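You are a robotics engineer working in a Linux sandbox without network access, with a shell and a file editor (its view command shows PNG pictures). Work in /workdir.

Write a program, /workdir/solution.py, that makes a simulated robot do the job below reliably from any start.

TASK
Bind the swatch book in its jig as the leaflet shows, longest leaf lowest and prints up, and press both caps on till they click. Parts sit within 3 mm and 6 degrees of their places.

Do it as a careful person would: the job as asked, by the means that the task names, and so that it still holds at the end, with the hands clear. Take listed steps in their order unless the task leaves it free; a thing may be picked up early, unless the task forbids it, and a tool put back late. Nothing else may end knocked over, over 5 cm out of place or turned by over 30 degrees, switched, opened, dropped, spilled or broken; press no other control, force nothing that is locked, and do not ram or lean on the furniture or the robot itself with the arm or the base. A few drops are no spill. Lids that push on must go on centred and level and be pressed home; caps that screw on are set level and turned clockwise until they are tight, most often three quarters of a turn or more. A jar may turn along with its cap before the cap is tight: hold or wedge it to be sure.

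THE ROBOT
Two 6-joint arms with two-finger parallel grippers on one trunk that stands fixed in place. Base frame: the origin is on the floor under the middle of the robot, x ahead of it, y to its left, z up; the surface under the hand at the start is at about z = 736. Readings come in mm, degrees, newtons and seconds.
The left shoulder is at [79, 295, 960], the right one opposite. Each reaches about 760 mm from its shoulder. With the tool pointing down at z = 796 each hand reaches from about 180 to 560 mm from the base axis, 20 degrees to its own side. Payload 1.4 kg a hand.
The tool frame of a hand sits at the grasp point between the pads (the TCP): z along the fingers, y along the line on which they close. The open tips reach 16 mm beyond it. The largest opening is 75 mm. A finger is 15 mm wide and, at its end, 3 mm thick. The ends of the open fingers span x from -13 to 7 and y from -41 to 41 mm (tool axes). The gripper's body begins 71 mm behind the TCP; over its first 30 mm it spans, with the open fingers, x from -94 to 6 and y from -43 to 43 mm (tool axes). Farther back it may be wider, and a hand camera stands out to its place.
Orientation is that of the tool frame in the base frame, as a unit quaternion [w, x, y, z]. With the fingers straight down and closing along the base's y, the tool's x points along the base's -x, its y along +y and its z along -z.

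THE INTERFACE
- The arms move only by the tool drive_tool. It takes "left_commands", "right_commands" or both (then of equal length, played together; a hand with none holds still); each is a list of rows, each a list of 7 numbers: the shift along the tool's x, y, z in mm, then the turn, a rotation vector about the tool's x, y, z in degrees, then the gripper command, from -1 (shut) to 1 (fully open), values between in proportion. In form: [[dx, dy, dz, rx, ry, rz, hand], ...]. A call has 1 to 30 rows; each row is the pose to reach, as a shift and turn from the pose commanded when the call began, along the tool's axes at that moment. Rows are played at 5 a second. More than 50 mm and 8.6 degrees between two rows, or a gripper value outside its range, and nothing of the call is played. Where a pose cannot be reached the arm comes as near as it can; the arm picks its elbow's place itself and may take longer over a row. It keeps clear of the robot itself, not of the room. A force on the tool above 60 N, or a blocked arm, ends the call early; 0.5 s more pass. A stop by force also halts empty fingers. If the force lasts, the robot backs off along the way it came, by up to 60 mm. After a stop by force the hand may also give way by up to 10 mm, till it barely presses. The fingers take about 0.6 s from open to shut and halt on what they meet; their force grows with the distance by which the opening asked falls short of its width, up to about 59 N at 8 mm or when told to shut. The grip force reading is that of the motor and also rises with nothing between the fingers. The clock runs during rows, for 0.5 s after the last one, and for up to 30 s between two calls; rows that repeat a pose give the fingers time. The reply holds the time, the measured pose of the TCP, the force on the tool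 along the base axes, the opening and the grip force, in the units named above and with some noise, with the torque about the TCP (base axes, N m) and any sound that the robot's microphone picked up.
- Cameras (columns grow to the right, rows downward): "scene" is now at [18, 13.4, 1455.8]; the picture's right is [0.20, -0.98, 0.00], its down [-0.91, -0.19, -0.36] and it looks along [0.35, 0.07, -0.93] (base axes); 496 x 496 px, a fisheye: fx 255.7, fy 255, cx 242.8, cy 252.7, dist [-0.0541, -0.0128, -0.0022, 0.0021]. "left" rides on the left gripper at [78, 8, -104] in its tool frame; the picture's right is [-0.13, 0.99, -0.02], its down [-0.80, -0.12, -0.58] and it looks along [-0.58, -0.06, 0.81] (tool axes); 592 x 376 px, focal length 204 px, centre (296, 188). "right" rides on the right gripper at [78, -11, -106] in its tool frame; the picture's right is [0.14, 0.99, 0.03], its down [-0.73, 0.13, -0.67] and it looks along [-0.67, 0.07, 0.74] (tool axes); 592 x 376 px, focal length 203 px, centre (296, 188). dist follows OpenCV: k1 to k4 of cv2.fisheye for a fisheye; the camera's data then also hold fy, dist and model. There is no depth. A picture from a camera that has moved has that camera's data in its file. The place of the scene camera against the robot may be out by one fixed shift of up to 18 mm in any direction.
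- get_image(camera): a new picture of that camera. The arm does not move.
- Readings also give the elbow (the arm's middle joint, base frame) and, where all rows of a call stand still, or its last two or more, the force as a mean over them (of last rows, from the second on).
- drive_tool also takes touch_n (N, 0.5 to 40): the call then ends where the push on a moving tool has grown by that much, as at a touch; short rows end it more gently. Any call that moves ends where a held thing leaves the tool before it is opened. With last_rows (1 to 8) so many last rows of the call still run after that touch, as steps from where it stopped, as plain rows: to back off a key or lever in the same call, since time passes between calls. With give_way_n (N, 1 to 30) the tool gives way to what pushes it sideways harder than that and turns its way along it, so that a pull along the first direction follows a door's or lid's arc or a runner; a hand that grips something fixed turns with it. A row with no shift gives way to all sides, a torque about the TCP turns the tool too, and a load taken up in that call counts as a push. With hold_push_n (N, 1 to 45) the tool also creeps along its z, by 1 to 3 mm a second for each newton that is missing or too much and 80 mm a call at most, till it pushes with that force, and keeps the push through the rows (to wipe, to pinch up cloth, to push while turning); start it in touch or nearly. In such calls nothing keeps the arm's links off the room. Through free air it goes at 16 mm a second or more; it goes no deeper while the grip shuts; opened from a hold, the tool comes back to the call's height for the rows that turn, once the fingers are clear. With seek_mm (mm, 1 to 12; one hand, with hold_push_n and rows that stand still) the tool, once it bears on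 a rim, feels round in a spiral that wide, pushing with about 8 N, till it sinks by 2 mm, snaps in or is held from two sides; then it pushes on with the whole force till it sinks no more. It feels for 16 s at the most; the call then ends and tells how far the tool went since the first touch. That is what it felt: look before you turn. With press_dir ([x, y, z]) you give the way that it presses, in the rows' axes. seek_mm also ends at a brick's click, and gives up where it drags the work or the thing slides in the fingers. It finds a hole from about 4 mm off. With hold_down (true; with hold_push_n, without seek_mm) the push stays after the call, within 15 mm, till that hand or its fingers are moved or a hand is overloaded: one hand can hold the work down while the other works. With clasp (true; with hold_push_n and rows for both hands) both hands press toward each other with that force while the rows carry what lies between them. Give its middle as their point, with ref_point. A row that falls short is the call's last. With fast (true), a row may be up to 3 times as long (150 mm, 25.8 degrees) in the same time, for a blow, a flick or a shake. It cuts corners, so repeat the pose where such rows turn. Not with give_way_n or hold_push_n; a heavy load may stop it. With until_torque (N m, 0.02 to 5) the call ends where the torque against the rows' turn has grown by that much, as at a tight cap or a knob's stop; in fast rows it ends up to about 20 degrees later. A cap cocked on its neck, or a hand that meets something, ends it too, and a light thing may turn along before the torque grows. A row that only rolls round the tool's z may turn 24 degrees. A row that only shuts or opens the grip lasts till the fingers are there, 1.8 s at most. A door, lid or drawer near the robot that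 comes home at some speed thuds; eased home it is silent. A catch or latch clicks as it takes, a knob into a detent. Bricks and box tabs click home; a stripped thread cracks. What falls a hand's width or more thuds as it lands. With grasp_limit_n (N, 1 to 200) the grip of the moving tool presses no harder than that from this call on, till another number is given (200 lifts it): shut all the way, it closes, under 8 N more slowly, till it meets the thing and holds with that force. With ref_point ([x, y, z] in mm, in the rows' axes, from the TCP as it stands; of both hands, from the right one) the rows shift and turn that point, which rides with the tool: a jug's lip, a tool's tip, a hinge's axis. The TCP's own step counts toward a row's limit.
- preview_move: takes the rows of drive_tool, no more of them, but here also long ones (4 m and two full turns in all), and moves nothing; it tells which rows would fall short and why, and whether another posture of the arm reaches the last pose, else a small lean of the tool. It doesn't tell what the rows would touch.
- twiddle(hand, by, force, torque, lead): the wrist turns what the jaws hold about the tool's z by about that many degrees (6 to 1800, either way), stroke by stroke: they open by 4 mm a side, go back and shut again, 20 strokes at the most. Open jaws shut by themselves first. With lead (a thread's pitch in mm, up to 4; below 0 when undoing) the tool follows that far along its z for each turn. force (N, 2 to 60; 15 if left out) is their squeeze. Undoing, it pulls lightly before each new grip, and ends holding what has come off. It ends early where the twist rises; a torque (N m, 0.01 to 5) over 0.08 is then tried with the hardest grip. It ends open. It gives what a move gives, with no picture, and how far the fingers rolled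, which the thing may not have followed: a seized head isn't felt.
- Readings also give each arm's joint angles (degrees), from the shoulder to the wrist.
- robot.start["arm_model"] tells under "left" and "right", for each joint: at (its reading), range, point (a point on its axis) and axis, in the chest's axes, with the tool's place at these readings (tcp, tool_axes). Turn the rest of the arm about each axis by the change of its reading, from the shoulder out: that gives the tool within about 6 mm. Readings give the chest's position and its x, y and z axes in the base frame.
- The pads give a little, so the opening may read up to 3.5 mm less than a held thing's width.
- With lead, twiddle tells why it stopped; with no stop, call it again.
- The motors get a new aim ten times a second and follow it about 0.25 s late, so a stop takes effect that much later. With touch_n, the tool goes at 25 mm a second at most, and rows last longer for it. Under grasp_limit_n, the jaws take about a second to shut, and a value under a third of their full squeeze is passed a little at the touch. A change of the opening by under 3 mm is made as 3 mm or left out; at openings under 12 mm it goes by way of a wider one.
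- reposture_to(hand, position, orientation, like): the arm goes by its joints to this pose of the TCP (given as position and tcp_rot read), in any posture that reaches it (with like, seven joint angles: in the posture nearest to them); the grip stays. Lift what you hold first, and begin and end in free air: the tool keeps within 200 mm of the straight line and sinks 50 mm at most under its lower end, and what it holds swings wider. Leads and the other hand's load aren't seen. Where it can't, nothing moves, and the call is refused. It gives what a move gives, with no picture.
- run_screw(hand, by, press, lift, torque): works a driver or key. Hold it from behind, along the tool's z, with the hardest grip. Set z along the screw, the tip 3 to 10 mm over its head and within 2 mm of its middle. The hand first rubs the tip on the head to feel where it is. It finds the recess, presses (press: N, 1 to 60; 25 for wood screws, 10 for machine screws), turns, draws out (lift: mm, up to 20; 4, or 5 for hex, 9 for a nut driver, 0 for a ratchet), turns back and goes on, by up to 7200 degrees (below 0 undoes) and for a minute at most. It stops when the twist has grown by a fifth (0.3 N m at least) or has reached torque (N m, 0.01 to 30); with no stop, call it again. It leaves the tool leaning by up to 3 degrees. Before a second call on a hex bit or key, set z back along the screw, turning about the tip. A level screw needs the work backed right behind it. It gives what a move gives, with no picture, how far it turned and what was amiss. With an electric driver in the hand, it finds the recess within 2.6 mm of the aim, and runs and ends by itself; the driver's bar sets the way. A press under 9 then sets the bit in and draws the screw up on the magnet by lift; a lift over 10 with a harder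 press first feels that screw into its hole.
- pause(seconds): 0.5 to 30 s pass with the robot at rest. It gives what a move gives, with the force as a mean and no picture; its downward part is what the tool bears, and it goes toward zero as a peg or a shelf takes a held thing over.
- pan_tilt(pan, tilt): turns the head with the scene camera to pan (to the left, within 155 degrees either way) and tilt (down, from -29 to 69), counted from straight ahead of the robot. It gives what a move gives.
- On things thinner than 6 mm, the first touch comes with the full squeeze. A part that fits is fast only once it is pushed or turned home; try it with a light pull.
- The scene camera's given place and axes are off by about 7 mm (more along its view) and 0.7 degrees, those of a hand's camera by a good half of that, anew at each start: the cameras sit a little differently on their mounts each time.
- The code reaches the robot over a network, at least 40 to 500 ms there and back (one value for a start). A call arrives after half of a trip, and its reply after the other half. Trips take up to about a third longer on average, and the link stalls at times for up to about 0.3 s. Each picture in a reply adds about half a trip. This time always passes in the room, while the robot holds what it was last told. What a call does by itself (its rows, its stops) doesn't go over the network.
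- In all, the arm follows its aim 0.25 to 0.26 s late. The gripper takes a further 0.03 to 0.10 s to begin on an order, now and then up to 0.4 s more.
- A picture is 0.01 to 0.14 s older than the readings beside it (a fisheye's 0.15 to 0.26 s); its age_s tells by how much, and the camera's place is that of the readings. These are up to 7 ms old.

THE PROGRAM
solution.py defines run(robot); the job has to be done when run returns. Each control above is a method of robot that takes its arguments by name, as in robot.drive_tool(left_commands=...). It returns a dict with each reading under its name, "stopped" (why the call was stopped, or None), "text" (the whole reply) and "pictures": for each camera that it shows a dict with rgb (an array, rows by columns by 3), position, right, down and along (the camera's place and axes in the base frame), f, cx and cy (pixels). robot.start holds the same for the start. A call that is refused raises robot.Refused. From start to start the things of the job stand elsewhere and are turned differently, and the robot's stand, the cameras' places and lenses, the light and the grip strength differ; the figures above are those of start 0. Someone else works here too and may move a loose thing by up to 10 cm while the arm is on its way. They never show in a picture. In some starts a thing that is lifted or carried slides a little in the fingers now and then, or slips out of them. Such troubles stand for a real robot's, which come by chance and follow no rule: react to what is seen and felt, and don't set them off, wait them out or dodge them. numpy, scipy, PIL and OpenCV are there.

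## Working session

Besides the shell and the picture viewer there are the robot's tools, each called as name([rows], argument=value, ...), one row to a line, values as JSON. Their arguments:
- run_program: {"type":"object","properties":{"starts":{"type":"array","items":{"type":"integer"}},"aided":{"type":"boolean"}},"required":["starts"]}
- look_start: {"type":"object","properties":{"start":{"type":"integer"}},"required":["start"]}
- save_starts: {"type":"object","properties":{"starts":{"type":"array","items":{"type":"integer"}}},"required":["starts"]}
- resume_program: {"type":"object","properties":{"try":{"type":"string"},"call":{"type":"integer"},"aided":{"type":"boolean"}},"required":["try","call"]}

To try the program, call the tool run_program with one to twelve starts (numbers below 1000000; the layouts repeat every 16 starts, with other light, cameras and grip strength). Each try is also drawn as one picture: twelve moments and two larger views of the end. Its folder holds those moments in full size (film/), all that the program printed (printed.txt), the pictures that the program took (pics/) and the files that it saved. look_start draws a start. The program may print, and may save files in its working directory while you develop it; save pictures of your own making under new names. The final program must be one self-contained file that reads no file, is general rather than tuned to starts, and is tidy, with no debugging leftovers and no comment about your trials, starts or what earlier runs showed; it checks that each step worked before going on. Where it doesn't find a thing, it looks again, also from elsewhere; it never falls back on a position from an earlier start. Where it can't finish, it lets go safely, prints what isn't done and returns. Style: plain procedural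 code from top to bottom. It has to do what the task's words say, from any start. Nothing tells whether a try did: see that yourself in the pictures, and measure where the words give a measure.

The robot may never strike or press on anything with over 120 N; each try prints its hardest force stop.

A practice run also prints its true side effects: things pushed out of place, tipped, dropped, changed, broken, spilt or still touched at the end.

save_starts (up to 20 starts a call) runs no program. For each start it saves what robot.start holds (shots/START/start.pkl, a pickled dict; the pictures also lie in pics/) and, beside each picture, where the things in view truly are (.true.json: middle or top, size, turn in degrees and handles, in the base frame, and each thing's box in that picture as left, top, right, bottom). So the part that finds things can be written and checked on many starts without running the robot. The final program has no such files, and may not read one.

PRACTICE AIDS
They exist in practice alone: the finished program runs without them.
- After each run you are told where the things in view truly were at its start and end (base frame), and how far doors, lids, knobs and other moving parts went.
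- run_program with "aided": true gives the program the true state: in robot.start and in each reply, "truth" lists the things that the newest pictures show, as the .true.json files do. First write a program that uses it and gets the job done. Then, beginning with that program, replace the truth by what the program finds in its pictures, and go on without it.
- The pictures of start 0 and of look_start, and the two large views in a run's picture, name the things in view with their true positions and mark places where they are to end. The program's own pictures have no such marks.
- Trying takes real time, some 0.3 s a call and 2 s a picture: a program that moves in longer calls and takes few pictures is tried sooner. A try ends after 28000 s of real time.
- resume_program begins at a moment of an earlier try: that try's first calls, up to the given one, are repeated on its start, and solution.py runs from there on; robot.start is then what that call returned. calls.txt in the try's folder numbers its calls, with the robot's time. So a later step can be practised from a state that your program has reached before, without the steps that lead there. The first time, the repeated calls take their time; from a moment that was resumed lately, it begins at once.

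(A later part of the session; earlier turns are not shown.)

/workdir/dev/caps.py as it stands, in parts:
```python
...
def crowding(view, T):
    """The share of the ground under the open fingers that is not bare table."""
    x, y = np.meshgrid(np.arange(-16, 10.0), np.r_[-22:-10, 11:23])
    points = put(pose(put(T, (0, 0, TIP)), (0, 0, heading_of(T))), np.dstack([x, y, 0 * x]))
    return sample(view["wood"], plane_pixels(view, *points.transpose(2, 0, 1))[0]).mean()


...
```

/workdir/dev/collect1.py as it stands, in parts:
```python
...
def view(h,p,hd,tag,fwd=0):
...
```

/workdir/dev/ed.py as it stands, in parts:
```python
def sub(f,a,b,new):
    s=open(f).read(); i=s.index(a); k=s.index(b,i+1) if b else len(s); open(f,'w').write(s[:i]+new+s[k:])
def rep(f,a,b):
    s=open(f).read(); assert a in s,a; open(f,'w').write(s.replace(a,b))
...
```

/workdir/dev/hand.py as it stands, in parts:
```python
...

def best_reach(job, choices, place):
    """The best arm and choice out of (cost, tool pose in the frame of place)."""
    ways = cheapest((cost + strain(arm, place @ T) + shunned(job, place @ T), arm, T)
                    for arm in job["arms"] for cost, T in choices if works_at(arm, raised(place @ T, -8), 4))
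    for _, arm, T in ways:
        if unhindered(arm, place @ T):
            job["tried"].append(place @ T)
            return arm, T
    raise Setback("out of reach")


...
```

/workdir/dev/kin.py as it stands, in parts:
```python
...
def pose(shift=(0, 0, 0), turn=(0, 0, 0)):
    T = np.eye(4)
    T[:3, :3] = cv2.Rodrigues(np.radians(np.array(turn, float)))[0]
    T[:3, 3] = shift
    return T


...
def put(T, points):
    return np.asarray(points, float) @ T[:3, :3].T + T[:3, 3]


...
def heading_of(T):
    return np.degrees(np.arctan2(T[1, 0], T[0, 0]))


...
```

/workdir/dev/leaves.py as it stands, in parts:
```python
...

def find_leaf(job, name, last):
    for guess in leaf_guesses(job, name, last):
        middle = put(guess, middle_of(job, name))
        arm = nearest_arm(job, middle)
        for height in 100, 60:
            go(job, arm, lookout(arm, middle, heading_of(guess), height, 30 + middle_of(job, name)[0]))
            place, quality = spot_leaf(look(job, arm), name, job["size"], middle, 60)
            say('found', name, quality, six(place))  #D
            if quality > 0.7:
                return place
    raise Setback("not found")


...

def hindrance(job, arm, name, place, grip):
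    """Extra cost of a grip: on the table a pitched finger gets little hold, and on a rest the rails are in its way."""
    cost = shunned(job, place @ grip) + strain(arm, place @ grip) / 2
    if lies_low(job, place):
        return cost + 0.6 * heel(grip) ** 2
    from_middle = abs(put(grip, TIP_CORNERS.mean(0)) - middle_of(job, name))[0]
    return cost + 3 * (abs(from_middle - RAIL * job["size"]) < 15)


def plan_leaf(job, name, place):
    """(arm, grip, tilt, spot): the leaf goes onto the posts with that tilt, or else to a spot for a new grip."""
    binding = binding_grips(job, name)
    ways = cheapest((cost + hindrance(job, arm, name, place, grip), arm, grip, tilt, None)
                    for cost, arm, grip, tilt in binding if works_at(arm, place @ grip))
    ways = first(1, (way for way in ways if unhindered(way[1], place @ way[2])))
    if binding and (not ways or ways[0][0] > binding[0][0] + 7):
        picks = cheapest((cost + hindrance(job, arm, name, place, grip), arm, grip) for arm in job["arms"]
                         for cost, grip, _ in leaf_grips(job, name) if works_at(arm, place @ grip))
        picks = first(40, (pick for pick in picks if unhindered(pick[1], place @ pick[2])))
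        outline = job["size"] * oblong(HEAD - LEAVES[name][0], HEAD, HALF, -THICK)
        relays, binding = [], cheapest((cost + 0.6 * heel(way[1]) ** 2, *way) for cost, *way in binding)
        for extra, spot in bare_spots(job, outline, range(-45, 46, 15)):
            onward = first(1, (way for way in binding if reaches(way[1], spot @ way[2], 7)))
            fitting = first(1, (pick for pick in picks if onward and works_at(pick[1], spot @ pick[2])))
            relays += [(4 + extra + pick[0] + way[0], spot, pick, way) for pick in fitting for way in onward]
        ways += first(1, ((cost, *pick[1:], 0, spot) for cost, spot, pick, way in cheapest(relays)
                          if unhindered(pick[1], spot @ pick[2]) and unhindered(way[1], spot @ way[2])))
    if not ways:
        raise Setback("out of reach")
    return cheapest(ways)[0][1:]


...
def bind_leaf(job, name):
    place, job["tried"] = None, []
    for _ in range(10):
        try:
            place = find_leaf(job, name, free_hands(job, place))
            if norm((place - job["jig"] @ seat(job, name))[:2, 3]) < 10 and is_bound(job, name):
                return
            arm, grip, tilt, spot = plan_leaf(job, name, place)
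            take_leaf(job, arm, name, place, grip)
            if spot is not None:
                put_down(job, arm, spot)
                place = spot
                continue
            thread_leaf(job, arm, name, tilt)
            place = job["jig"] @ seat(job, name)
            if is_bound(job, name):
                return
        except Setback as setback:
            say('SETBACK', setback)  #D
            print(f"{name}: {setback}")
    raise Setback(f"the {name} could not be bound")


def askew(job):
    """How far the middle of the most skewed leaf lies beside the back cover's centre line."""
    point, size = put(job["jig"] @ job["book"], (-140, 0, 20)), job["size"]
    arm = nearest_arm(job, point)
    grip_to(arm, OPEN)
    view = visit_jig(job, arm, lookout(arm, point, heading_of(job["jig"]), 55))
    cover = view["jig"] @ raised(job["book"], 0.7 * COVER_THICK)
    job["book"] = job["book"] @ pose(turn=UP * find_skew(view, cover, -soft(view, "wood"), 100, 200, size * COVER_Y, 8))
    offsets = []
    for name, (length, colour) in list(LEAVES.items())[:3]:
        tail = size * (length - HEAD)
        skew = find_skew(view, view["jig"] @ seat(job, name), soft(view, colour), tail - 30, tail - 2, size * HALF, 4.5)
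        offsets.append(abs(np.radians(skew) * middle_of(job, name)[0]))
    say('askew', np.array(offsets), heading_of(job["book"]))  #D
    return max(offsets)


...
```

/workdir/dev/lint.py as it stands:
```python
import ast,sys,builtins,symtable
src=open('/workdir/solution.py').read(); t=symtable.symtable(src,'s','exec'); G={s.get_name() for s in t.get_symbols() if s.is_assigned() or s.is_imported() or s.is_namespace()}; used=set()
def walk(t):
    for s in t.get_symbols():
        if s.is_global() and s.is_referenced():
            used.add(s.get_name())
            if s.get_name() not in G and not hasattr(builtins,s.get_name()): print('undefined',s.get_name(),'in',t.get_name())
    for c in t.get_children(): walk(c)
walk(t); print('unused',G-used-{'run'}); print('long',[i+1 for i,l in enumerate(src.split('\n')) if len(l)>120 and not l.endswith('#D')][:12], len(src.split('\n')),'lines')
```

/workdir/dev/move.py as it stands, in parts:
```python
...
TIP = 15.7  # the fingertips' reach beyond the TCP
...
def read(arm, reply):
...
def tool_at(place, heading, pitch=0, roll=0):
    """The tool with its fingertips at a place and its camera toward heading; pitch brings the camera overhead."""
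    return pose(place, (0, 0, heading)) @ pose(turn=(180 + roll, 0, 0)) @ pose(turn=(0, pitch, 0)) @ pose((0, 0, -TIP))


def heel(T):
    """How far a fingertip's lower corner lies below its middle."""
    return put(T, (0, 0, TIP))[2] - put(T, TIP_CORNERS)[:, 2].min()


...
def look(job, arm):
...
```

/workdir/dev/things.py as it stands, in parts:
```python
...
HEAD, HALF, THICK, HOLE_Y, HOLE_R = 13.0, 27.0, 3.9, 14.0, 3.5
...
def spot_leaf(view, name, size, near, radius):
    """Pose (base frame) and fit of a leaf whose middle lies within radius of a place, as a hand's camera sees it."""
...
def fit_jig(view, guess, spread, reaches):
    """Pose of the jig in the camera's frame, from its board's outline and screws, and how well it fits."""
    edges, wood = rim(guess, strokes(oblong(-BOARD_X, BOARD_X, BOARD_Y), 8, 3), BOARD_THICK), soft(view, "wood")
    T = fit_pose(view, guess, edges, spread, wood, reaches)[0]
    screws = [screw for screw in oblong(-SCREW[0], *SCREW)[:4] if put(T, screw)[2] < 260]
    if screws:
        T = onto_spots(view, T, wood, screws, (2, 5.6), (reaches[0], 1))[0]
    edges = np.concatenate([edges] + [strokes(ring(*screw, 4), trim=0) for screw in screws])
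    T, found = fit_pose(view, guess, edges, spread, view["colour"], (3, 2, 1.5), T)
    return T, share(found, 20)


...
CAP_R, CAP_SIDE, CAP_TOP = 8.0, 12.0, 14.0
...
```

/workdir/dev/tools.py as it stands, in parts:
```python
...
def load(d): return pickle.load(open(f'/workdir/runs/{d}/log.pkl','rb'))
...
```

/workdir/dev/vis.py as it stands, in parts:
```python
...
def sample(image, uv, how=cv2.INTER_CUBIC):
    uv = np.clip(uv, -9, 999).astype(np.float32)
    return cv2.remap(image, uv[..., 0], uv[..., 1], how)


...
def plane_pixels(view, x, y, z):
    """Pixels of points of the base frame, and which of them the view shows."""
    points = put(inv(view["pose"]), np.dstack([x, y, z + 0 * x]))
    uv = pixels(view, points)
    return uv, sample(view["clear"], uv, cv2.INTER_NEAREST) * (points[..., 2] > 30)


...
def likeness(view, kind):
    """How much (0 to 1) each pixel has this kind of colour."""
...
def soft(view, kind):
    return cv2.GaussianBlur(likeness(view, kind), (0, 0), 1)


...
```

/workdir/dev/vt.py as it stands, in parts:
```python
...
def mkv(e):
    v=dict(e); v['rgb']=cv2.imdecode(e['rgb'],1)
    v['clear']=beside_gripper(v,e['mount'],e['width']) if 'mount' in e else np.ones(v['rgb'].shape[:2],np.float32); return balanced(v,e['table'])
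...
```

```bash
cd /workdir; cat dev/setup.py dev/caps.py dev/job.py dev/dbg.py dev/vt.py
```

```text
# ---------------------------------------------------------------- getting to know the place


def find_jig(job):
    for pan, tilt in (0, 60), (20, 55), (-20, 55), (0, 68):
        job["robot"].pan_tilt(pan=pan, tilt=tilt)
        view = survey(job)
        T = match(view, JIG_BOXES, job["table"] + 8, (200, 750), (-400, 400), range(0, 180, 3), 3)[0][1]
        view["jig"], quality = fit_jig(view, inv(view["pose"]) @ T, (10, 10, 5, 0.3, 0.3, 4), (4, 2))
        if quality > 0.5:
            job["jig"] = levelled(view["pose"] @ view["jig"])
            return view
    raise Setback("the jig was not found")


def look_at_jig(job, arm, T):
    go(job, arm, T)
    view = look(job, arm)
    x, y, z = job["jig"][:3, 3]
    T = match(view, JIG_BOXES, z, (x - 50, x + 50), (y - 50, y + 50), heading_of(job["jig"]) + np.arange(-12, 13, 3))
    view["jig"], quality = fit_jig(view, inv(view["pose"]) @ T[0][1], (20, 20, 20, 5, 5, 5), (18, 12, 8, 4, 2))
    say('jig view', arm['hand'], quality)  #D
    return [view] if quality > 0.55 else []


def calibrate(job, scene):
    """The jig is level and of known size: views of it tell by how much each arm's joints and cameras read wrong."""
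    middle, sightings = job["jig"][:3, 3], []
    for arm in job["arms"][::-1]:
        views = []
        for turn, height in (100, 70), (35, 130), (-35, 70), (-100, 130), (0, 100), (70, 100), (-70, 100):
            if len(views) < 4:
                views += look_at_jig(job, arm, lookout(arm, middle, 180 + bearing(arm, middle) + turn, height, -10, 8))
        if len(views) < 3:
            raise Setback("the jig was not seen from close by")
        arm["mount"], quality = fit_mount(views, arm["given_mount"])
        say('mount', quality, (arm['mount'] - arm['given_mount'])[:3, 3])  #D
        sightings += [(arm, view) for view in views]

    def misfit(x):
        job["jig"] = pose(middle + x[12:15], (0, 0, heading_of(scene["pose"] @ scene["jig"]) + x[15]))
        job["arms"][0]["error"], job["arms"][1]["error"] = x[:6], x[6:12]
        gaps = [inv(job["jig"]) @ forward(arm, view["joints"] + arm["error"]) @ arm["mount"] @ view["jig"]
                for arm, view in sightings]
        spread = 2 * [0.5, 1.6, 2.4, 2.7, 1.4, 2] + [8, 8, 10, 0.5]
        return np.concatenate([np.r_[D[:3, 3] / 2, turn_of(D) / 0.6] for D in gaps] + [x / spread])

    x = least_squares(misfit, np.zeros(16), loss="soft_l1").x
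    say('calib', x, misfit(x).std())  #D
    misfit(x)
    job["table"] = job["jig"][2, 3] - BOARD_THICK
    job["head_error"] = job["jig"] @ inv(levelled(scene["pose"] @ scene["jig"]))
    scene["pose"] = job["head_error"] @ scene["pose"]
    job["leaflet"] = leaflet_outline(scene, job["table"], heading_of(job["jig"]))


def nearest_arm(job, point):
    return min(job["arms"], key=lambda arm: norm(arm["base"] - point))


def set_size(job, size):
    job["size"] = size
    job["book"][2, 3] = FENCE if size > RECESS else 0


def shift_book(job, x, y):
    """Note that the posts stand here in the jig's frame. Pushed aside, they swing the back cover about its far end."""
    _, home_y, heading = job["home"]
    job["book"] = pose((x, y, job["book"][2, 3]), (0, 0, heading + np.degrees((y - home_y) / (2 * POST_X))))


def tips(job):
    """The point midway between the posts' tips, in the jig's frame."""
    return raised(job["book"], job["size"] * POST_TOP)


def see_tips(job, view, reach=8):
    """Note where the bare posts now stand, since the back cover can shift in the jig."""
    free = job["leaves"] and job["size"] * (POST_TOP - COVER_THICK - THICK * job["leaves"])
    seen, quality = fit_tips(view, job["size"], view["jig"] @ tips(job), reach, free, job["bare"])
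    x, y, _ = (inv(view["jig"]) @ seen)[:3, 3]
    view["tips"] = seen, job["size"], free, list(job["bare"])  #D
    say(' tips', (inv(view["jig"]) @ seen)[:2, 3], quality, shows_end(view, view["jig"]).all())  #D
    if quality > 0.35:
        shift_book(job, x if shows_end(view, view["jig"]).all() else job["book"][0, 3], y)
    return quality > 0.35


def see_jig(job, arm, view):
    """Find the jig in a view, and note where it lies by this arm's readings in this posture."""
    for spread, reaches in ((3, 3, 3, 0.5, 0.5, 0.7), (8, 4)), ((8, 8, 8, 1, 1, 2), (16, 10, 6, 3)):
        view["jig"], quality = fit_jig(view, inv(view["pose"]) @ levelled(arm["jig"]), spread, reaches)
        view["book"] = job["book"].copy(), job["size"]  #D
        view["jq"] = quality  #D
        if quality > 0.7:
            break
    if quality < 0.5:
        say('jig quality', quality)  #D
        raise Setback("the jig is not where it was expected")
    arm["jig"] = view["pose"] @ view["jig"]
    return view


def find_posts(job):
    """Measure the back cover and the tips of its posts against the jig, at whichever end of it they stand."""
    for _ in range(4):
        point, heading = put(job["jig"], (POST_X, 0, POST_TOP)), heading_of(job["jig"])
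        arm = nearest_arm(job, point)
        for whole in look_at_jig(job, arm, lookout(arm, point, heading, 70, 45)):
            cover, size, quality = fit_cover(whole)
            job["book"] = cover @ pose((size * POST_X, 0, 0))
            job["home"] = [*job["book"][:2, 3], heading_of(cover)]
            set_size(job, size)
            say('cover', six(job["book"]), size, quality)  #D
            for height, back in (30, 30), (25, 45), (45, 20):
                views = look_at_jig(job, arm, lookout(arm, point, heading, height, back))
                if views and see_tips(job, views[0]):
                    job["home"][0] = job["book"][0, 3]
                    return
        job["jig"] = job["jig"] @ pose(turn=(0, 0, 180))
    raise Setback("the posts were not found")
# ---------------------------------------------------------------- the caps

CAP_GRIP = 6.0  # the fingertips' height above a cap's mouth
CAP_SLIDE = 7.0  # a cap slides this far onto its post before it has to be pressed


def post(job, which):
    """A post's tip, in the jig's frame."""
    return tips(job) @ pose(job["size"] * PAIR[which])


def cap_guesses(job, last):
    if last is not None:
        yield last
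    found = match(survey(job), CAP_BOXES, job["table"] + 8, (170, 820), (-580, 580), [0], 2, 5)
    say('scene caps', [(round(float(score), 2), T[:2, 3].round()) for score, T in found])  #D
    yield from (T for score, T in found if score > 0.25)


def find_cap(job, last):
    """Pose of a loose cap, and the view that shows it."""
    def loose(T, margin):
        capped = [job["jig"] @ post(job, which) for which in (0, 1) if which not in job["bare"]]
        return all(norm((T - other)[:2, 3]) > margin for other in capped)

    for guess in cap_guesses(job, last):
        arm = nearest_arm(job, guess[:3, 3])
        if guess is last or loose(guess, 40):
            go(job, arm, lookout(arm, guess[:3, 3], 180 + bearing(arm, guess[:3, 3]), 70, 10, 5))
            view = look(job, arm)
            place, quality = spot_cap(view, job["size"], (*guess[:2, 3], job["table"]), 40)
            view["cap"] = inv(view["pose"]) @ place, job["size"]  #D
            say('found cap', quality, six(place))  #D
            if quality > 0.65 and loose(place, 15):
                return pose(place[:3, 3]), view
    raise Setback("not found")


def cap_holds(arm, point, pitch):
    """The tool poses in reach that hold a cap standing at a point."""
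    poses = [tool_at(point + CAP_GRIP * UP, heading, pitch) for heading in range(0, 360, 10)]
    return [T for T in poses if works_at(arm, T, 4)]


def crowding(view, T):
    """The share of the ground under the open fingers that is not bare table."""
    x, y = np.meshgrid(np.arange(-16, 10.0), np.r_[-22:-10, 11:23])
    points = put(pose(put(T, (0, 0, TIP)), (0, 0, heading_of(T))), np.dstack([x, y, 0 * x]))
    return sample(view["wood"], plane_pixels(view, *points.transpose(2, 0, 1))[0]).mean()


def plan_cap(job, which, place, view):
    """(arm, tool pose at the cap, tool pose where it is taken, whether that is the post or a spot for a new grip)."""
    view["wood"] = likeness(view, "wood")
    tip, picks, binding = (job["jig"] @ post(job, which))[:3, 3], [], []
    for arm, pitch in itertools.product(job["arms"], range(-35, 31, 5)):
        holds = cheapest((60 * crowding(view, T) + strain(arm, T) / 2 + abs(joints_for(arm, T)[0][5]) / 100
                          + shunned(job, T), arm, pitch, T) for T in cap_holds(arm, place[:3, 3], pitch))
        picks += first(1, (hold for hold in holds if strain(arm, hold[3]) < 7 and unhindered(arm, hold[3])))
        binding += cheapest((abs(pitch - 15) / 5 + strain(arm, T) + abs(heading_of(inv(job["jig"]) @ T) - 60) / 90,
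                             arm, pitch, T) for T in cap_holds(arm, tip, pitch) if pitch >= 0)[:1]
    ways = [(cost + more, arm, T, goal, True) for cost, arm, pitch, T in picks for more, other, same, goal in binding
            if other is arm and same == pitch]
    for best, binder, binding_pitch, _ in cheapest(binding)[:1]:
        if not picks or ways and cheapest(ways)[0][0] < best + 5:
            break
        for extra, spot in bare_spots(job, oblong(-2 * CAP_R, 2 * CAP_R, 2 * CAP_R), [0])[:20]:
            onward = sorted(strain(binder, T) for T in cap_holds(binder, spot[:3, 3], binding_pitch))[3:4]
            ways += [(best + 4 + cost + extra + more + abs(pitch - 5) / 5 + norm(turn_of(inv(T) @ goal)) / 90,
                      arm, T, goal, False)
                     for more in onward for cost, arm, pitch, T in picks for goal in cap_holds(arm, spot[:3, 3], pitch)]
    return next((way[1:] for way in cheapest(ways) if unhindered(way[1], way[3])), None)


def see_cap(job, view, guess, spread):
    seen, quality = fit_cap(view, job["size"], inv(view["pose"]) @ guess, spread, (9, 5, 3))
    view["cap"] = seen, job["size"]  #D
    view["q"] = quality  #D
    if quality < 0.4:
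        say('cap quality', quality)  #D
        raise Setback("not where it was expected")
    return view["pose"] @ seen


def see_held_cap(job, arm):
    """A view in which the held cap is measured anew and then masked out."""
    view = look(job, arm)
    place = see_cap(job, view, tool(arm) @ arm["held"], (3, 1, 1, 0.5, 2, 0.01))
    arm["held"], seen = inv(tool(arm)) @ place, inv(view["pose"]) @ place
    hide(view["clear"], pixels(view, put(seen, drum(seen, [job["size"] * CAP_R] * 2, (0, job["size"] * CAP_SIDE))[:, 0])))
    return view


def cap_tracker(job, arm, place, T):
    """A function that tells by the hand's camera where the tool pose T lies, which goes with the cap at place."""
    def see(target):
        cap = see_cap(job, look(job, arm), target @ inv(T) @ place, (6, 6, 3, 0.01, 0.01, 0.01))
        return pose((cap - place)[:3, 3]) @ T

    return see


def draw_in(job, place):
    """Hook a cap that stands too far out with the back of the shut fingers and draw it nearer. Returns its new place."""
    arm = nearest_arm(job, place[:3, 3])
    heading = bearing(arm, place[:3, 3])
    outward = put(pose(turn=(0, 0, heading)), (1, 0, 0))
    point = place[:3, 3] + 18 * outward + 3 * UP
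    hooks = [leaned(arm, tool_at(point, heading + 85) @ pose((4, 0, 0)), point, lean) for lean in range(30, 66, 5)]
    T = next((T for T in hooks if reaches(arm, T, 10)), hooks[-1])
    if not reaches(arm, T, 1) or not reaches(arm, pose(-60 * outward) @ T):
        raise Setback("out of reach")
    see = cap_tracker(job, arm, place, T)
    grip_to(arm, 0)
    go(job, arm, raised(T, 40))
    dip(arm, line_up(arm, see(T), see, 22, 2.5), 0)
    say('hook', six(inv(see(T)) @ tool(arm)), arm['force'])  #D
    move(arm, pose(-55 * outward) @ tool(arm))
    say('drawn', look(job, arm)['n'], arm['force'])  #D
    move(arm, raised(tool(arm), 30))
    return pose(-50 * outward) @ place


def take_cap(job, arm, place, T):
    see = cap_tracker(job, arm, place, T)
    grip_to(arm, 2 * CAP_R * job["size"] + 16)
    go(job, arm, raised(T, 35))
    job["tried"].append(T)
    cap = pose((close_in(arm, see(T), see, 2.3, 0) @ inv(T) @ place)[:3, 3], (0, 0, heading_of(T)))
    pinch(arm, 2 * CAP_R * job["size"], 30)
    lift(arm, inv(tool(arm)) @ cap)
    see_held_cap(job, arm)
    say('held cap', six(arm['held']))  #D


def set_cap(job, arm, which, goal):
    entry = pose(job["size"] * PAIR[which] - 0.5 * UP, (0, 0, heading_of(goal) - heading_of(job["jig"] @ tips(job))))
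    lead_on(job, arm, entry, lambda: see_held_cap(job, arm))
    let_go(arm, 7)


def cap_seat(job, which):
    """Where a cap sits on a post, in the jig's frame."""
    return raised(post(job, which), -job["size"] * CAP_SLIDE)


def sits_on_post(job, which):
    for view in views_of_posts(job):
        guess = view["jig"] @ cap_seat(job, which)
        seen, quality = fit_cap(view, job["size"], guess, (4, 4, 2, 0.5, 0.5, 0.01), (12, 6, 3))
        view["cap"] = seen, job["size"]  #D
        say('on post', quality, six(inv(guess) @ seen))  #D
        if quality > 0.6 and norm((seen - guess)[:3, 3]) < 8:
            shift_book(job, *(job["book"] + inv(view["jig"]) @ (seen - guess))[:2, 3])
            return True
    return False


def clicked(job):
    return job["heard"][-1:] in (["click"], ["snap"])


def push(arm, start, force):
    """Bear straight down with the fingertips: each joint is commanded as far from start as its torque takes."""
    J = slopes(arm, arm["joints"] + arm["error"], point_of(arm))
    play(arm, np.linspace(arm["aim"], start + np.degrees(np.degrees(-J[2]) * force / STIFFNESS), 4)[1:], 2)


def press_cap(job, which):
    """Press on top of the cap that sits on a post with the shut fingertips, harder and harder till it clicks."""
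    top = job["size"] * CAP_TOP * UP
    choices = [(abs(roll) / 2 + abs(turn - 60) / 60, tool_at(top, turn, 0, roll) @ pose((1.5, 0, 0)))
               for turn, roll in itertools.product(range(-180, 180, 10), range(-20, 21, 5))]
    arm, touch = best_reach(job, choices, job["jig"] @ cap_seat(job, which))
    grip_to(arm, 0)
    visit_jig(job, arm, raised(job["jig"] @ cap_seat(job, which) @ touch, 25))
    place = levelled(arm["jig"] @ cap_seat(job, which))
    see = cap_tracker(job, arm, place, place @ touch)
    T = line_up(arm, place @ touch, see, HOVER, 0.7)
    dip(arm, T, 1)
    say(' touch', six(inv(see(T)) @ tool(arm)), arm['force'], arm['hand'], six(T))  #D
    start = arm["joints"]
    for force in range(8, 81, 6):
        push(arm, start, force)
        say(' press', force, arm['force'])  #D
        if clicked(job) or arm["force"][2] > 52:
            break
    say(' pressed', six(inv(see(raised(T, above(arm, T)))) @ tool(arm)))  #D
    push(arm, start, 0)
    move(arm, raised(tool(arm), 30))


def cap_post(job, which):
    """Step by step: draw a cap in or pass it on as needed, set it on the post, press it, and see that it is there."""
    place, job["tried"] = None, []
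    job["heard"].clear()
    for _ in range(14):
        try:
            place, target = free_hands(job, place), job["jig"] @ post(job, which)
            if place is not None and norm((place - target)[:2, 3]) < 30 and sits_on_post(job, which):
                if clicked(job):
                    job["bare"].remove(which)
                    return
                press_cap(job, which)
                continue
            place, view = find_cap(job, place)
            plan = plan_cap(job, which, place, view)
            if plan is None:
                place = draw_in(job, place)
                continue
            arm, T, goal, binds = plan
            say('plan', arm['hand'], six(T), six(goal), binds)  #D
            take_cap(job, arm, place, T)
            if binds:
                place = target
                set_cap(job, arm, which, goal)
            else:
                place = pose(put(goal, (0, 0, TIP)) - CAP_GRIP * UP, (0, 0, heading_of(goal)))
                put_down(job, arm, place)
        except Setback as setback:
            say('SETBACK', setback)  #D
            print(f"cap: {setback}")
    raise Setback("a cap could not be pressed on")
# ---------------------------------------------------------------- the job


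def stand_clear(job):
    """Let go of whatever is held and take both hands away."""
    for _ in range(3):
        try:
            free_hands(job, None)
            for arm in job["arms"]:
                park(job, arm)
            return
        except (Setback, job["robot"].Refused) as trouble:
            print(f"while standing clear: {trouble}")


def run(robot):
    job = {"robot": robot, "table": 740.0, "head_error": np.eye(4), "leaflet": None, "widths": [], "heard": [],
           "leaves": 0, "bare": [0, 1]}
    job["arms"] = [new_arm(robot, hand, job["heard"]) for hand in HANDS]
    try:
        calibrate(job, find_jig(job))
        find_posts(job)
        for name in LEAVES:
            checkpoint(job, name)  #D
            bind_leaf(job, name)
        checkpoint(job, "square")  #D
        square_stack(job)
        for which in 0, 1:
            checkpoint(job, which)  #D
            cap_post(job, which)
        print("The book is bound, and both caps have clicked.")
        if not square_stack(job):
            print("Not done: the leaves do not lie square.")
        next(views_of_posts(job))  #D
    except (Setback, robot.Refused) as trouble:
        undone = list(LEAVES)[job["leaves"]:] + ["a cap"] * len(job["bare"])
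        print(f"Stopped: {trouble}. Not in place: {', '.join(undone)}.")
    stand_clear(job)
    survey(job)  #D
import pickle
np.set_printoptions(precision=2, suppress=True, linewidth=170)
LOG=[]; TAPS=[]; TRUTH={}; SPY=[]
def say(*a):
    t=' '.join('%.3g'%x if isinstance(x,(float,np.floating)) and abs(x)<100 else str(np.round(x,1) if isinstance(x,(float,np.floating)) else x) for x in a); print('#%d'%SPY[0].n,t)
    if LOG: LOG[-1].setdefault('said',[]).append(t)
def six(D): return np.r_[D[:3,3],turn_of(D)].round(1)
class Spy:
    def __init__(s,robot): s.r=robot; s.start=robot.start; s.Refused=robot.Refused; s.n=0; s.note(robot.start); SPY.append(s)
    def note(s,r):
        for t in r.get('truth',[]): TRUTH[t['name'].replace(' swatch','') if t['name']!='post cap' else ('cap',*t['centre'][:2])]=t
    def __getattr__(s,k):
        def f(**kw):
            r=getattr(s.r,k)(**kw); s.n+=1; s.note(r); s.last=r
            ex=[l for l in r['text'].split('\n') if not l.startswith(('time','left_','right_','chest','head pan','left joints allow','right joints allow','stops so far'))]
            if ex and (k not in('get_image','preview_move') or 'heard' in r['text']): say('REPLY',ex)
            return r
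        return f
def shrink(v):
    return {k:(cv2.imencode('.png',x)[1] if k=='rgb' and x.ndim==3 else x) for k,x in v.items() if k not in('colour','clear','wood')}
def keep(v):
    LOG.append(v)
    if len(LOG)>20: LOG[-20]=shrink(LOG[-20])
_look=look; _survey=survey; JOB=[]
def look(job,arm):
    v=_look(job,arm); v.update(hand=arm['hand'],mount=arm['mount'],width=arm['width'],table=job['table'],n=SPY[0].n,truth=SPY[0].last.get('truth')); keep(v); return v
def survey(job):
    JOB[:]=[job]; v=_survey(job); v.update(hand='scene',table=job['table'],n=SPY[0].n,truth=SPY[0].last.get('truth')); keep(v); return v
CKPT={}
def checkpoint(job,key):
    j={k:v for k,v in job.items() if k!='robot'}; j['arms']=[{k:({x:y for x,y in v.items() if x!='rgb'} if k=='lens' else v) for k,v in a.items() if k!='robot'} for a in job['arms']]
    CKPT[key]=pickle.dumps(j); say('CHECKPOINT',key)
_run=run
def run(robot):
    try: _run(Spy(robot))
    except Exception:
        import traceback; print(traceback.format_exc()[-900:])
    finally:
        job={k:v for k,v in JOB[0].items() if k not in('robot','scene')}; job['arms']=[{k:v for k,v in a.items() if k!='robot'} for a in job['arms']]
        log=[shrink(v) for v in LOG]
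        pickle.dump(dict(log=log,truth=TRUTH,job=job,ckpt=CKPT,taps=TAPS),open('log.pkl','wb')); print(' '*3000)
from kin import *
from tools import *
exec(open('/workdir/dev/vis.py').read())
exec(open('/workdir/dev/things.py').read())
from vis0 import draw,RUNS,scale_of,table_of
MO=pickle.load(open('/workdir/dev/mounts.pkl','rb'))
def mkview(d,e):
    v=dict(e['pic']); h=e['cam']
    if h=='scene': v['pose']=camera_pose(v); v['clear']=np.ones(v['rgb'].shape[:2],np.float32)
    else: v['pose']=e['read'][h]@MO[d,h]; v['clear']=beside_gripper(v,MO[d,h],e['r'][h+'_grip_width'])
    v['clear'][[0,1,-2,-1]]=0; v['clear'][:,[0,1,-2,-1]]=0
    v['colour']=(v['rgb']/table_colour(v,740)).astype(np.float32); return v
exec(open('/workdir/dev/move.py').read())
def mkv(e):
    v=dict(e); v['rgb']=cv2.imdecode(e['rgb'],1)
    v['clear']=beside_gripper(v,e['mount'],e['width']) if 'mount' in e else np.ones(v['rgb'].shape[:2],np.float32); return balanced(v,e['table'])
def dots(v,P,box,k=3,col=(0,255,0),r=16):
    "zoomed crop box=(cx,cy,w,h) with camera-frame points P"
    o=(int(np.clip(box[0]-box[2]/2,0,v['rgb'].shape[1]-box[2])),int(np.clip(box[1]-box[3]/2,0,v['rgb'].shape[0]-box[3]))); im=zoom(v['rgb'],(*o,o[0]+box[2],o[1]+box[3]),k)
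    for p in pixels(v,np.reshape(P,(-1,3))): cv2.circle(im,tuple((((p-o+.5)*k-.5)*16).astype(int).tolist()),r,col,-1,cv2.LINE_AA,4)
    return im
ER=pickle.load(open('/workdir/dev/errors.pkl','rb'))
def mkcal(d,e,D):
    v=mkview(d,e); h=e['cam']; a=D['arms'][h]; v['pose']=pose(-ER[d][:3])@forward(a,joints_for(a,e['read'][h])[0]+ER[d,h])@MO[d,h]; return v
```

```bash
cd /workdir/dev; cat ed.py; cat ../resume.sh ../build.sh ../p.sh; cat score.py
```

```text
def sub(f,a,b,new):
    s=open(f).read(); i=s.index(a); k=s.index(b,i+1) if b else len(s); open(f,'w').write(s[:i]+new+s[k:])
def rep(f,a,b):
    s=open(f).read(); assert a in s,a; open(f,'w').write(s.replace(a,b))
def fun(f,new):
    "replace the function of the same name"
    import re
    s=open(f).read(); new=new.strip('\n'); i=s.index(new[:new.index('(')+1]); m=re.search(r'\n\n\n(?=\S)',s[i:]); open(f,'w').write(s[:i]+new+(s[i+m.start():] if m else '\n'))
#!/bin/bash
# resume.sh RUN KEY : debug build that goes on from a checkpoint of that run
cd /workdir/dev; python3 - "$@" <<'P'
import sys,pickle,base64,re
run,key=sys.argv[1:3]; D=pickle.load(open(f'/workdir/runs/{run}/log.pkl','rb')); key=[k for k in D['ckpt'] if str(k).startswith(key)][0]
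s=open('job.py').read()
a=s.index('        calibrate(job'); b=s.index('        for name in LEAVES')
s=s[:a]+f'''        import base64; old=pickle.loads(base64.b64decode({base64.b64encode(D['ckpt'][key])!r}))
        for arm,o in zip(job["arms"],old.pop("arms")): o.pop("heard",0); o.pop("lens"); arm.update(o)
        old.pop("heard",0); job.update(old); JOB[:]=[job]
'''+s[b:]
s=s.replace('for name in LEAVES:','for name in list(LEAVES)[job["leaves"]:]:').replace('for which in 0, 1:','for which in list(job["bare"]):')
s=s.replace('new_arm(robot, hand, job["heard"])','dict(robot=robot,hitches=[],heard=job["heard"])').replace('o.pop("lens"); ','')
open('job_resume.py','w').write(s)
print(re.findall(r'#(\d+) CHECKPOINT %s'%key,open(f'/workdir/runs/{run}/printed.txt').read()))
P
cd ..; ./build.sh setup hand leaves caps job_resume dbg
#!/bin/bash
cd /workdir/dev; python3 - "$@" <<'P'
import sys
open('/workdir/solution.py','w').write('\n\n\n'.join(open(f+'.py').read().strip('\n') for f in ['kin','vis','things','move']+sys.argv[1:])+'\n')
P
python3 -m py_compile /workdir/solution.py
#!/bin/bash
# p.sh run [grep pattern]
for d in runs/$1; do echo "== $d"; grep -E "${2:-.}" $d/printed.txt | sed -E 's/ +/ /g; s/\[ /[/g; s/\. / /g; s/\.\]/]/g; s/ \]/]/g' | grep -v '^ $' | cut -c1-${3:-170}; done
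"score.py glob: end state by the logged truth"
import sys,re,os
from tools import *
for d in sorted(glob.glob('/workdir/runs/'+sys.argv[1]),key=lambda s:(s.split('_start')[0],int(s.split('start')[1]))):
    r=os.path.basename(d); txt=open(d+'/printed.txt').read()
    print(r,'L%d'%(int(r.split('start')[1])%16),'BOUND' if 'is bound' in txt else 'FAIL','CRASH'*('Traceback' in txt or 'Error' in txt),re.findall(r'#\d+',txt)[-1],'setbacks',[(a,b[:22]) for a,b in re.findall(r'#(\d+) SETBACK (?:stopped.*\): )?(.*)',txt)][:6],'pop'*txt.count('pop'),'dips',len(re.findall('entered[^\n]*\]\n',txt)),'picks %d/%d'%(txt.count(' high '),txt.count('width')),end=' ')
    if not os.path.exists(d+'/log.pkl'): print('nolog'); continue
    D=load(r); first={}; last={}
    for e in D['log']:
        for t in e['truth'] or []: first.setdefault(t['name'],t); last[t['name']]=t
    if 'back cover' not in last: print(); continue
    c=last['back cover']; s=D['job'].get('size',1); a=np.radians(c['yaw']%180); R=np.array([[np.cos(a),np.sin(a)],[-np.sin(a),np.cos(a)]]); o=[]
    for k,L in ('floral swatch leaf',215),('striped swatch leaf',180),('spotted swatch leaf',145),('zigzag swatch leaf',110),('title cover',75):
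        if k in last: x,y=R@np.subtract(last[k]['centre'],c['centre'])[:2]-[s*(96+13-L/2),0]; o.append('%.1f,%.1f,%d'%(x,y,(last[k]['yaw']-c['yaw']+180)%360-180))
    caps={tuple(t['centre'][:2]):t['foot_top_z'][1]-c['foot_top_z'][1] for e in D['log'][-2:] for t in e['truth'] if t['name']=='post cap'}
    print('\n    ',' '.join(o),'caps',list(caps.values()),'moved',{k[:5]:int(np.linalg.norm(np.subtract(last[k]['centre'],first[k]['centre']))) for k in last if k[:4] in('back','long','shor')})
```

```bash
cd /workdir/dev; cat > /tmp/e.py <<'E'
from ed import *
sub('caps.py','def crowding(','def plan_cap','')
rep('caps.py','60 * crowding(view, T)','crowding(view, T, CAP_R + 3, 11)')
rep('hand.py','def best_reach(','''def crowding(view, T, near, width):
    """Extra cost for the jig or a rest under the open fingers: on strips of this width, from near to either side."""
    x, y = np.meshgrid(np.arange(-16, 10.0), np.outer((1, -1), near + np.arange(width + 1)))
    points = put(pose(put(T, (0, 0, TIP)), (0, 0, heading_of(T))), np.dstack([x, y, 0 * x]))
    return 60 * sample(view["wood"], plane_pixels(view, *points.transpose(2, 0, 1))[0]).mean()


def best_reach(''')
rep('caps.py','''    view["wood"] = likeness(view, "wood")
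''','')
rep('move.py','''.astype(np.float32)
    return view
''','''.astype(np.float32)
    view["wood"] = soft(view, "wood")
    return view
''')
rep('things.py','BOARD_THICK), soft(view, "wood")','BOARD_THICK), view["wood"]')
rep('leaves.py','-soft(view, "wood")','-view["wood"]')
rep('leaves.py','''def find_leaf(job, name, last):
''','''def find_leaf(job, name, last):
    """Pose of a leaf, and the view that shows it."""
''')
rep('leaves.py','''            place, quality = spot_leaf(look(job, arm), name''','''            view = look(job, arm)
            place, quality = spot_leaf(view, name''')
rep('leaves.py','''                return place
''','''                return place, view
''')
rep('leaves.py','def hindrance(job, arm, name, place, grip):','def hindrance(job, arm, name, place, view, grip):')
rep('leaves.py','hindrance(job, arm, name, place, grip)','hindrance(job, arm, name, place, view, grip)')
rep('leaves.py','return cost + 0.6 * heel(grip) ** 2\n','return cost + 0.6 * heel(grip) ** 2 + crowding(view, place @ grip, HALF * job["size"] + 3, 18)\n')
rep('leaves.py','plan_leaf(job, name, place)','plan_leaf(job, name, place, view)')
rep('leaves.py','place = find_leaf(','place, view = find_leaf(')
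E
PYTHONPATH=$PYTHONPATH:. python3 /tmp/e.py; cat > t_x.py <<'E'
from vt import *
exec(open('hand.py').read()); exec(open('leaves.py').read())
D=load('036_start1602')
for n,P in (20,[163.9,490.1,750.4,-0.8,-3.5,114.3]),(408,[218.7,465.6,748,0.3,-0.2,83.7]),(706,[316.6,-47.6,736.5,-0.5,1,53.1]),(966,[262.1,143.6,745.9,-1,0.5,97.1]):
    v=mkv([e for e in D['log'] if e['n']==n][0]); place=pose(P[:3],P[3:])
    print(n,v['table'],[round(float(crowding(v,place@tool_at((-b,0,-4),t),30.3,18)),1) for t in (0,180) for b in (20,30,40,50)])
E
python3 -W ignore t_x.py
```

```text
20 744.8499954822677 [28.2, 21.6, 10.2, 1.9, 27.3, 27.1, 18.1, 6.9]
408 744.8499954822677 [22.6, 11.9, 1.0, 0.1, 27.7, 19.5, 8.4, 0.2]
706 744.8499954822677 [0.2, 0.2, 0.2, 0.1, 0.2, 0.3, 0.1, 0.2]
966 744.8499954822677 [0.1, 0.1, 0.1, 0.1, 0.0, 0.1, 0.1, 0.1]
```

```bash
cd /workdir; ./build.sh setup hand leaves caps job dbg && python3 dev/lint.py
```

```text
unused set()
long [472, 498, 539, 1067, 1211, 1289, 1513, 1527, 1694, 1698, 1700, 1704] 1731 lines
```

run_program(starts=[1618,1631,1603,1612,1611,1601], aided=true)

```text
start 1618: the program ran to its end; ended at 1557 s after 1810 calls; force stops 0; side effects: none; picture: runs/037_start1618/film.png
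truly, at the start (base frame, mm): floral swatch leaf middle [289.0, 464.0, 757.0], turned -73.0 degrees; striped swatch leaf middle [372.0, -198.0, 759.0], turned 75.0 degrees; spotted swatch leaf middle [375.0, 491.0, 754.0], turned -72.0 degrees; zigzag swatch leaf middle [202.0, 438.0, 750.0], turned -75.0 degrees; title cover middle [465.0, -223.0, 759.0], turned 68.0 degrees; post cap middle [443.0, 72.0, 744.0], turned -15.0 degrees; post cap middle [281.0, 13.0, 744.0], turned 123.0 degrees; short leaf rest middle [417.0, -210.0, 747.0], turned -105.0 degrees; long leaf rest middle [346.0, 455.0, 746.0], turned -108.0 degrees; back cover middle [371.0, 123.0, 760.0], turned -83.0 degrees
truly, at the end (base frame, mm): floral swatch leaf middle [371.0, 126.0, 750.0], turned -83.0 degrees; striped swatch leaf middle [368.0, 143.0, 754.0], turned -83.0 degrees; spotted swatch leaf middle [367.0, 161.0, 758.0], turned -83.0 degrees; zigzag swatch leaf middle [364.0, 179.0, 762.0], turned -83.0 degrees; title cover middle [362.0, 196.0, 766.0], turned -83.0 degrees; post cap middle [374.0, 222.0, 776.0], turned -76.0 degrees; post cap middle [345.0, 219.0, 776.0], turned 152.0 degrees; long leaf rest middle [407.0, 411.0, 746.0], turned -110.0 degrees; short leaf rest middle [416.0, -210.0, 747.0], turned -105.0 degrees; back cover middle [371.0, 123.0, 760.0], turned -83.0 degrees

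start 1631: the program ran to its end; ended at 241 s after 73 calls; force stops 0; side effects: none; picture: runs/037_start1631/film.png
truly, at the start (base frame, mm): floral swatch leaf middle [529.0, 156.0, 757.0], turned -70.0 degrees; striped swatch leaf middle [421.0, -377.0, 757.0], turned 73.0 degrees; spotted swatch leaf middle [613.0, 187.0, 757.0], turned -70.0 degrees; zigzag swatch leaf middle [444.0, 126.0, 757.0], turned -70.0 degrees; title cover middle [510.0, -408.0, 757.0], turned -108.0 degrees; post cap middle [598.0, -326.0, 741.0], turned -83.0 degrees; post cap middle [389.0, -105.0, 741.0], turned -170.0 degrees; back cover middle [531.0, -108.0, 762.0], turned -93.0 degrees; short leaf rest middle [465.0, -391.0, 744.0], turned -107.0 degrees; long leaf rest middle [529.0, 156.0, 744.0], turned -70.0 degrees
truly, at the end (base frame, mm): floral swatch leaf middle [529.0, 156.0, 757.0], turned -70.0 degrees; striped swatch leaf middle [421.0, -377.0, 757.0], turned 73.0 degrees; spotted swatch leaf middle [613.0, 187.0, 757.0], turned -70.0 degrees; zigzag swatch leaf middle [444.0, 126.0, 757.0], turned -70.0 degrees; title cover middle [510.0, -408.0, 757.0], turned -108.0 degrees; post cap middle [598.0, -326.0, 741.0], turned -83.0 degrees; post cap middle [389.0, -105.0, 741.0], turned -170.0 degrees; short leaf rest middle [465.0, -391.0, 744.0], turned -107.0 degrees

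start 1603: the program ran to its end; ended at 44 s after 11 calls; force stops 0; side effects: none; picture: runs/037_start1603/film.png
truly, at the start (base frame, mm): floral swatch leaf middle [348.0, 452.0, 769.0], turned -90.0 degrees; striped swatch leaf middle [431.0, -168.0, 766.0], turned 96.0 degrees; spotted swatch leaf middle [441.0, 451.0, 769.0], turned -90.0 degrees; zigzag swatch leaf middle [255.0, 456.0, 769.0], turned -112.0 degrees; title cover middle [507.0, -180.0, 766.0], turned 77.0 degrees; post cap middle [336.0, -68.0, 752.0], turned -131.0 degrees; post cap middle [501.0, -87.0, 752.0], turned 106.0 degrees; back cover middle [415.0, 135.0, 768.0], turned -83.0 degrees; long leaf rest middle [348.0, 452.0, 756.0], turned -90.0 degrees; short leaf rest middle [466.0, -172.0, 755.0], turned -103.0 degrees
truly, at the end (base frame, mm): floral swatch leaf middle [348.0, 452.0, 769.0], turned -90.0 degrees; striped swatch leaf middle [431.0, -168.0, 766.0], turned 96.0 degrees; spotted swatch leaf middle [441.0, 451.0, 769.0], turned -90.0 degrees; zigzag swatch leaf middle [255.0, 456.0, 769.0], turned -112.0 degrees; title cover middle [507.0, -180.0, 766.0], turned 77.0 degrees; post cap middle [336.0, -68.0, 752.0], turned -131.0 degrees; post cap middle [501.0, -87.0, 752.0], turned 106.0 degrees; long leaf rest middle [348.0, 452.0, 756.0], turned -90.0 degrees

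start 1612: the program ran to its end; ended at 1424 s after 557 calls; force stops 0; side effects: none; picture: runs/037_start1612/film.png
truly, at the start (base frame, mm): floral swatch leaf middle [509.0, 392.0, 766.0], turned -72.0 degrees; striped swatch leaf middle [365.0, -257.0, 767.0], turned 87.0 degrees; spotted swatch leaf middle [599.0, 421.0, 766.0], turned -72.0 degrees; zigzag swatch leaf middle [418.0, 362.0, 760.0], turned -72.0 degrees; title cover middle [453.0, -257.0, 767.0], turned 85.0 degrees; post cap middle [464.0, -374.0, 751.0], turned 77.0 degrees; post cap middle [485.0, -107.0, 751.0], turned -79.0 degrees; back cover middle [482.0, 42.0, 767.0], turned -94.0 degrees; short leaf rest middle [410.0, -259.0, 755.0], turned -93.0 degrees; long leaf rest middle [521.0, 373.0, 754.0], turned -52.0 degrees; leaflet middle [676.0, -54.0, 878.0], turned -82.0 degrees
truly, at the end (base frame, mm): floral swatch leaf middle [481.0, 45.0, 757.0], turned -94.0 degrees; striped swatch leaf middle [484.0, 62.0, 761.0], turned -94.0 degrees; spotted swatch leaf middle [484.0, 80.0, 765.0], turned -94.0 degrees; zigzag swatch leaf middle [486.0, 97.0, 769.0], turned -94.0 degrees; title cover middle [486.0, 115.0, 773.0], turned -94.0 degrees; post cap middle [502.0, 138.0, 783.0], turned -61.0 degrees; post cap middle [474.0, 140.0, 783.0], turned -176.0 degrees; short leaf rest middle [410.0, -259.0, 755.0], turned -93.0 degrees; long leaf rest middle [520.0, 372.0, 754.0], turned -52.0 degrees

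start 1611: the program ran to its end; ended at 1728 s after 715 calls; force stops 0; side effects: none; picture: runs/037_start1611/film.png
truly, at the start (base frame, mm): floral swatch leaf middle [490.0, 263.0, 771.0], turned -67.0 degrees; striped swatch leaf middle [450.0, -300.0, 771.0], turned 111.0 degrees; spotted swatch leaf middle [572.0, 298.0, 771.0], turned -67.0 degrees; zigzag swatch leaf middle [394.0, 239.0, 771.0], turned -80.0 degrees; title cover middle [539.0, -267.0, 771.0], turned -56.0 degrees; post cap middle [351.0, 10.0, 756.0], turned -2.0 degrees; post cap middle [754.0, -247.0, 756.0], turned 69.0 degrees; short leaf rest middle [494.0, -284.0, 759.0], turned -69.0 degrees; long leaf rest middle [490.0, 263.0, 759.0], turned -67.0 degrees
truly, at the end (base frame, mm): floral swatch leaf middle [484.0, 2.0, 766.0], turned -98.0 degrees; striped swatch leaf middle [487.0, 21.0, 770.0], turned -98.0 degrees; spotted swatch leaf middle [490.0, 39.0, 774.0], turned -97.0 degrees; zigzag swatch leaf middle [491.0, 58.0, 779.0], turned -98.0 degrees; title cover middle [494.0, 76.0, 783.0], turned -98.0 degrees; post cap middle [483.0, 104.0, 793.0], turned -33.0 degrees; post cap middle [512.0, 100.0, 793.0], turned -19.0 degrees; short leaf rest middle [498.0, -281.0, 759.0], turned -69.0 degrees; long leaf rest middle [500.0, 267.0, 759.0], turned -68.0 degrees

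start 1601: the program ran to its end; ended at 1024 s after 390 calls; force stops 0; side effects: none; picture: runs/037_start1601/film.png
truly, at the start (base frame, mm): floral swatch leaf middle [445.0, 367.0, 772.0], turned -82.0 degrees; striped swatch leaf middle [531.0, -214.0, 771.0], turned 94.0 degrees; spotted swatch leaf middle [536.0, 379.0, 772.0], turned -82.0 degrees; zigzag swatch leaf middle [354.0, 354.0, 772.0], turned -82.0 degrees; title cover middle [616.0, -205.0, 771.0], turned 96.0 degrees; post cap middle [529.0, 51.0, 755.0], turned 79.0 degrees; post cap middle [348.0, -33.0, 755.0], turned -95.0 degrees; long leaf rest middle [445.0, 367.0, 759.0], turned -82.0 degrees; short leaf rest middle [574.0, -211.0, 759.0], turned -86.0 degrees
truly, at the end (base frame, mm): floral swatch leaf middle [465.0, 86.0, 761.0], turned -85.0 degrees; striped swatch leaf middle [463.0, 102.0, 765.0], turned -85.0 degrees; spotted swatch leaf middle [462.0, 119.0, 769.0], turned -85.0 degrees; zigzag swatch leaf middle [460.0, 136.0, 772.0], turned -85.0 degrees; title cover middle [627.0, -203.0, 771.0], turned 97.0 degrees; long leaf rest middle [451.0, 368.0, 759.0], turned -82.0 degrees
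```

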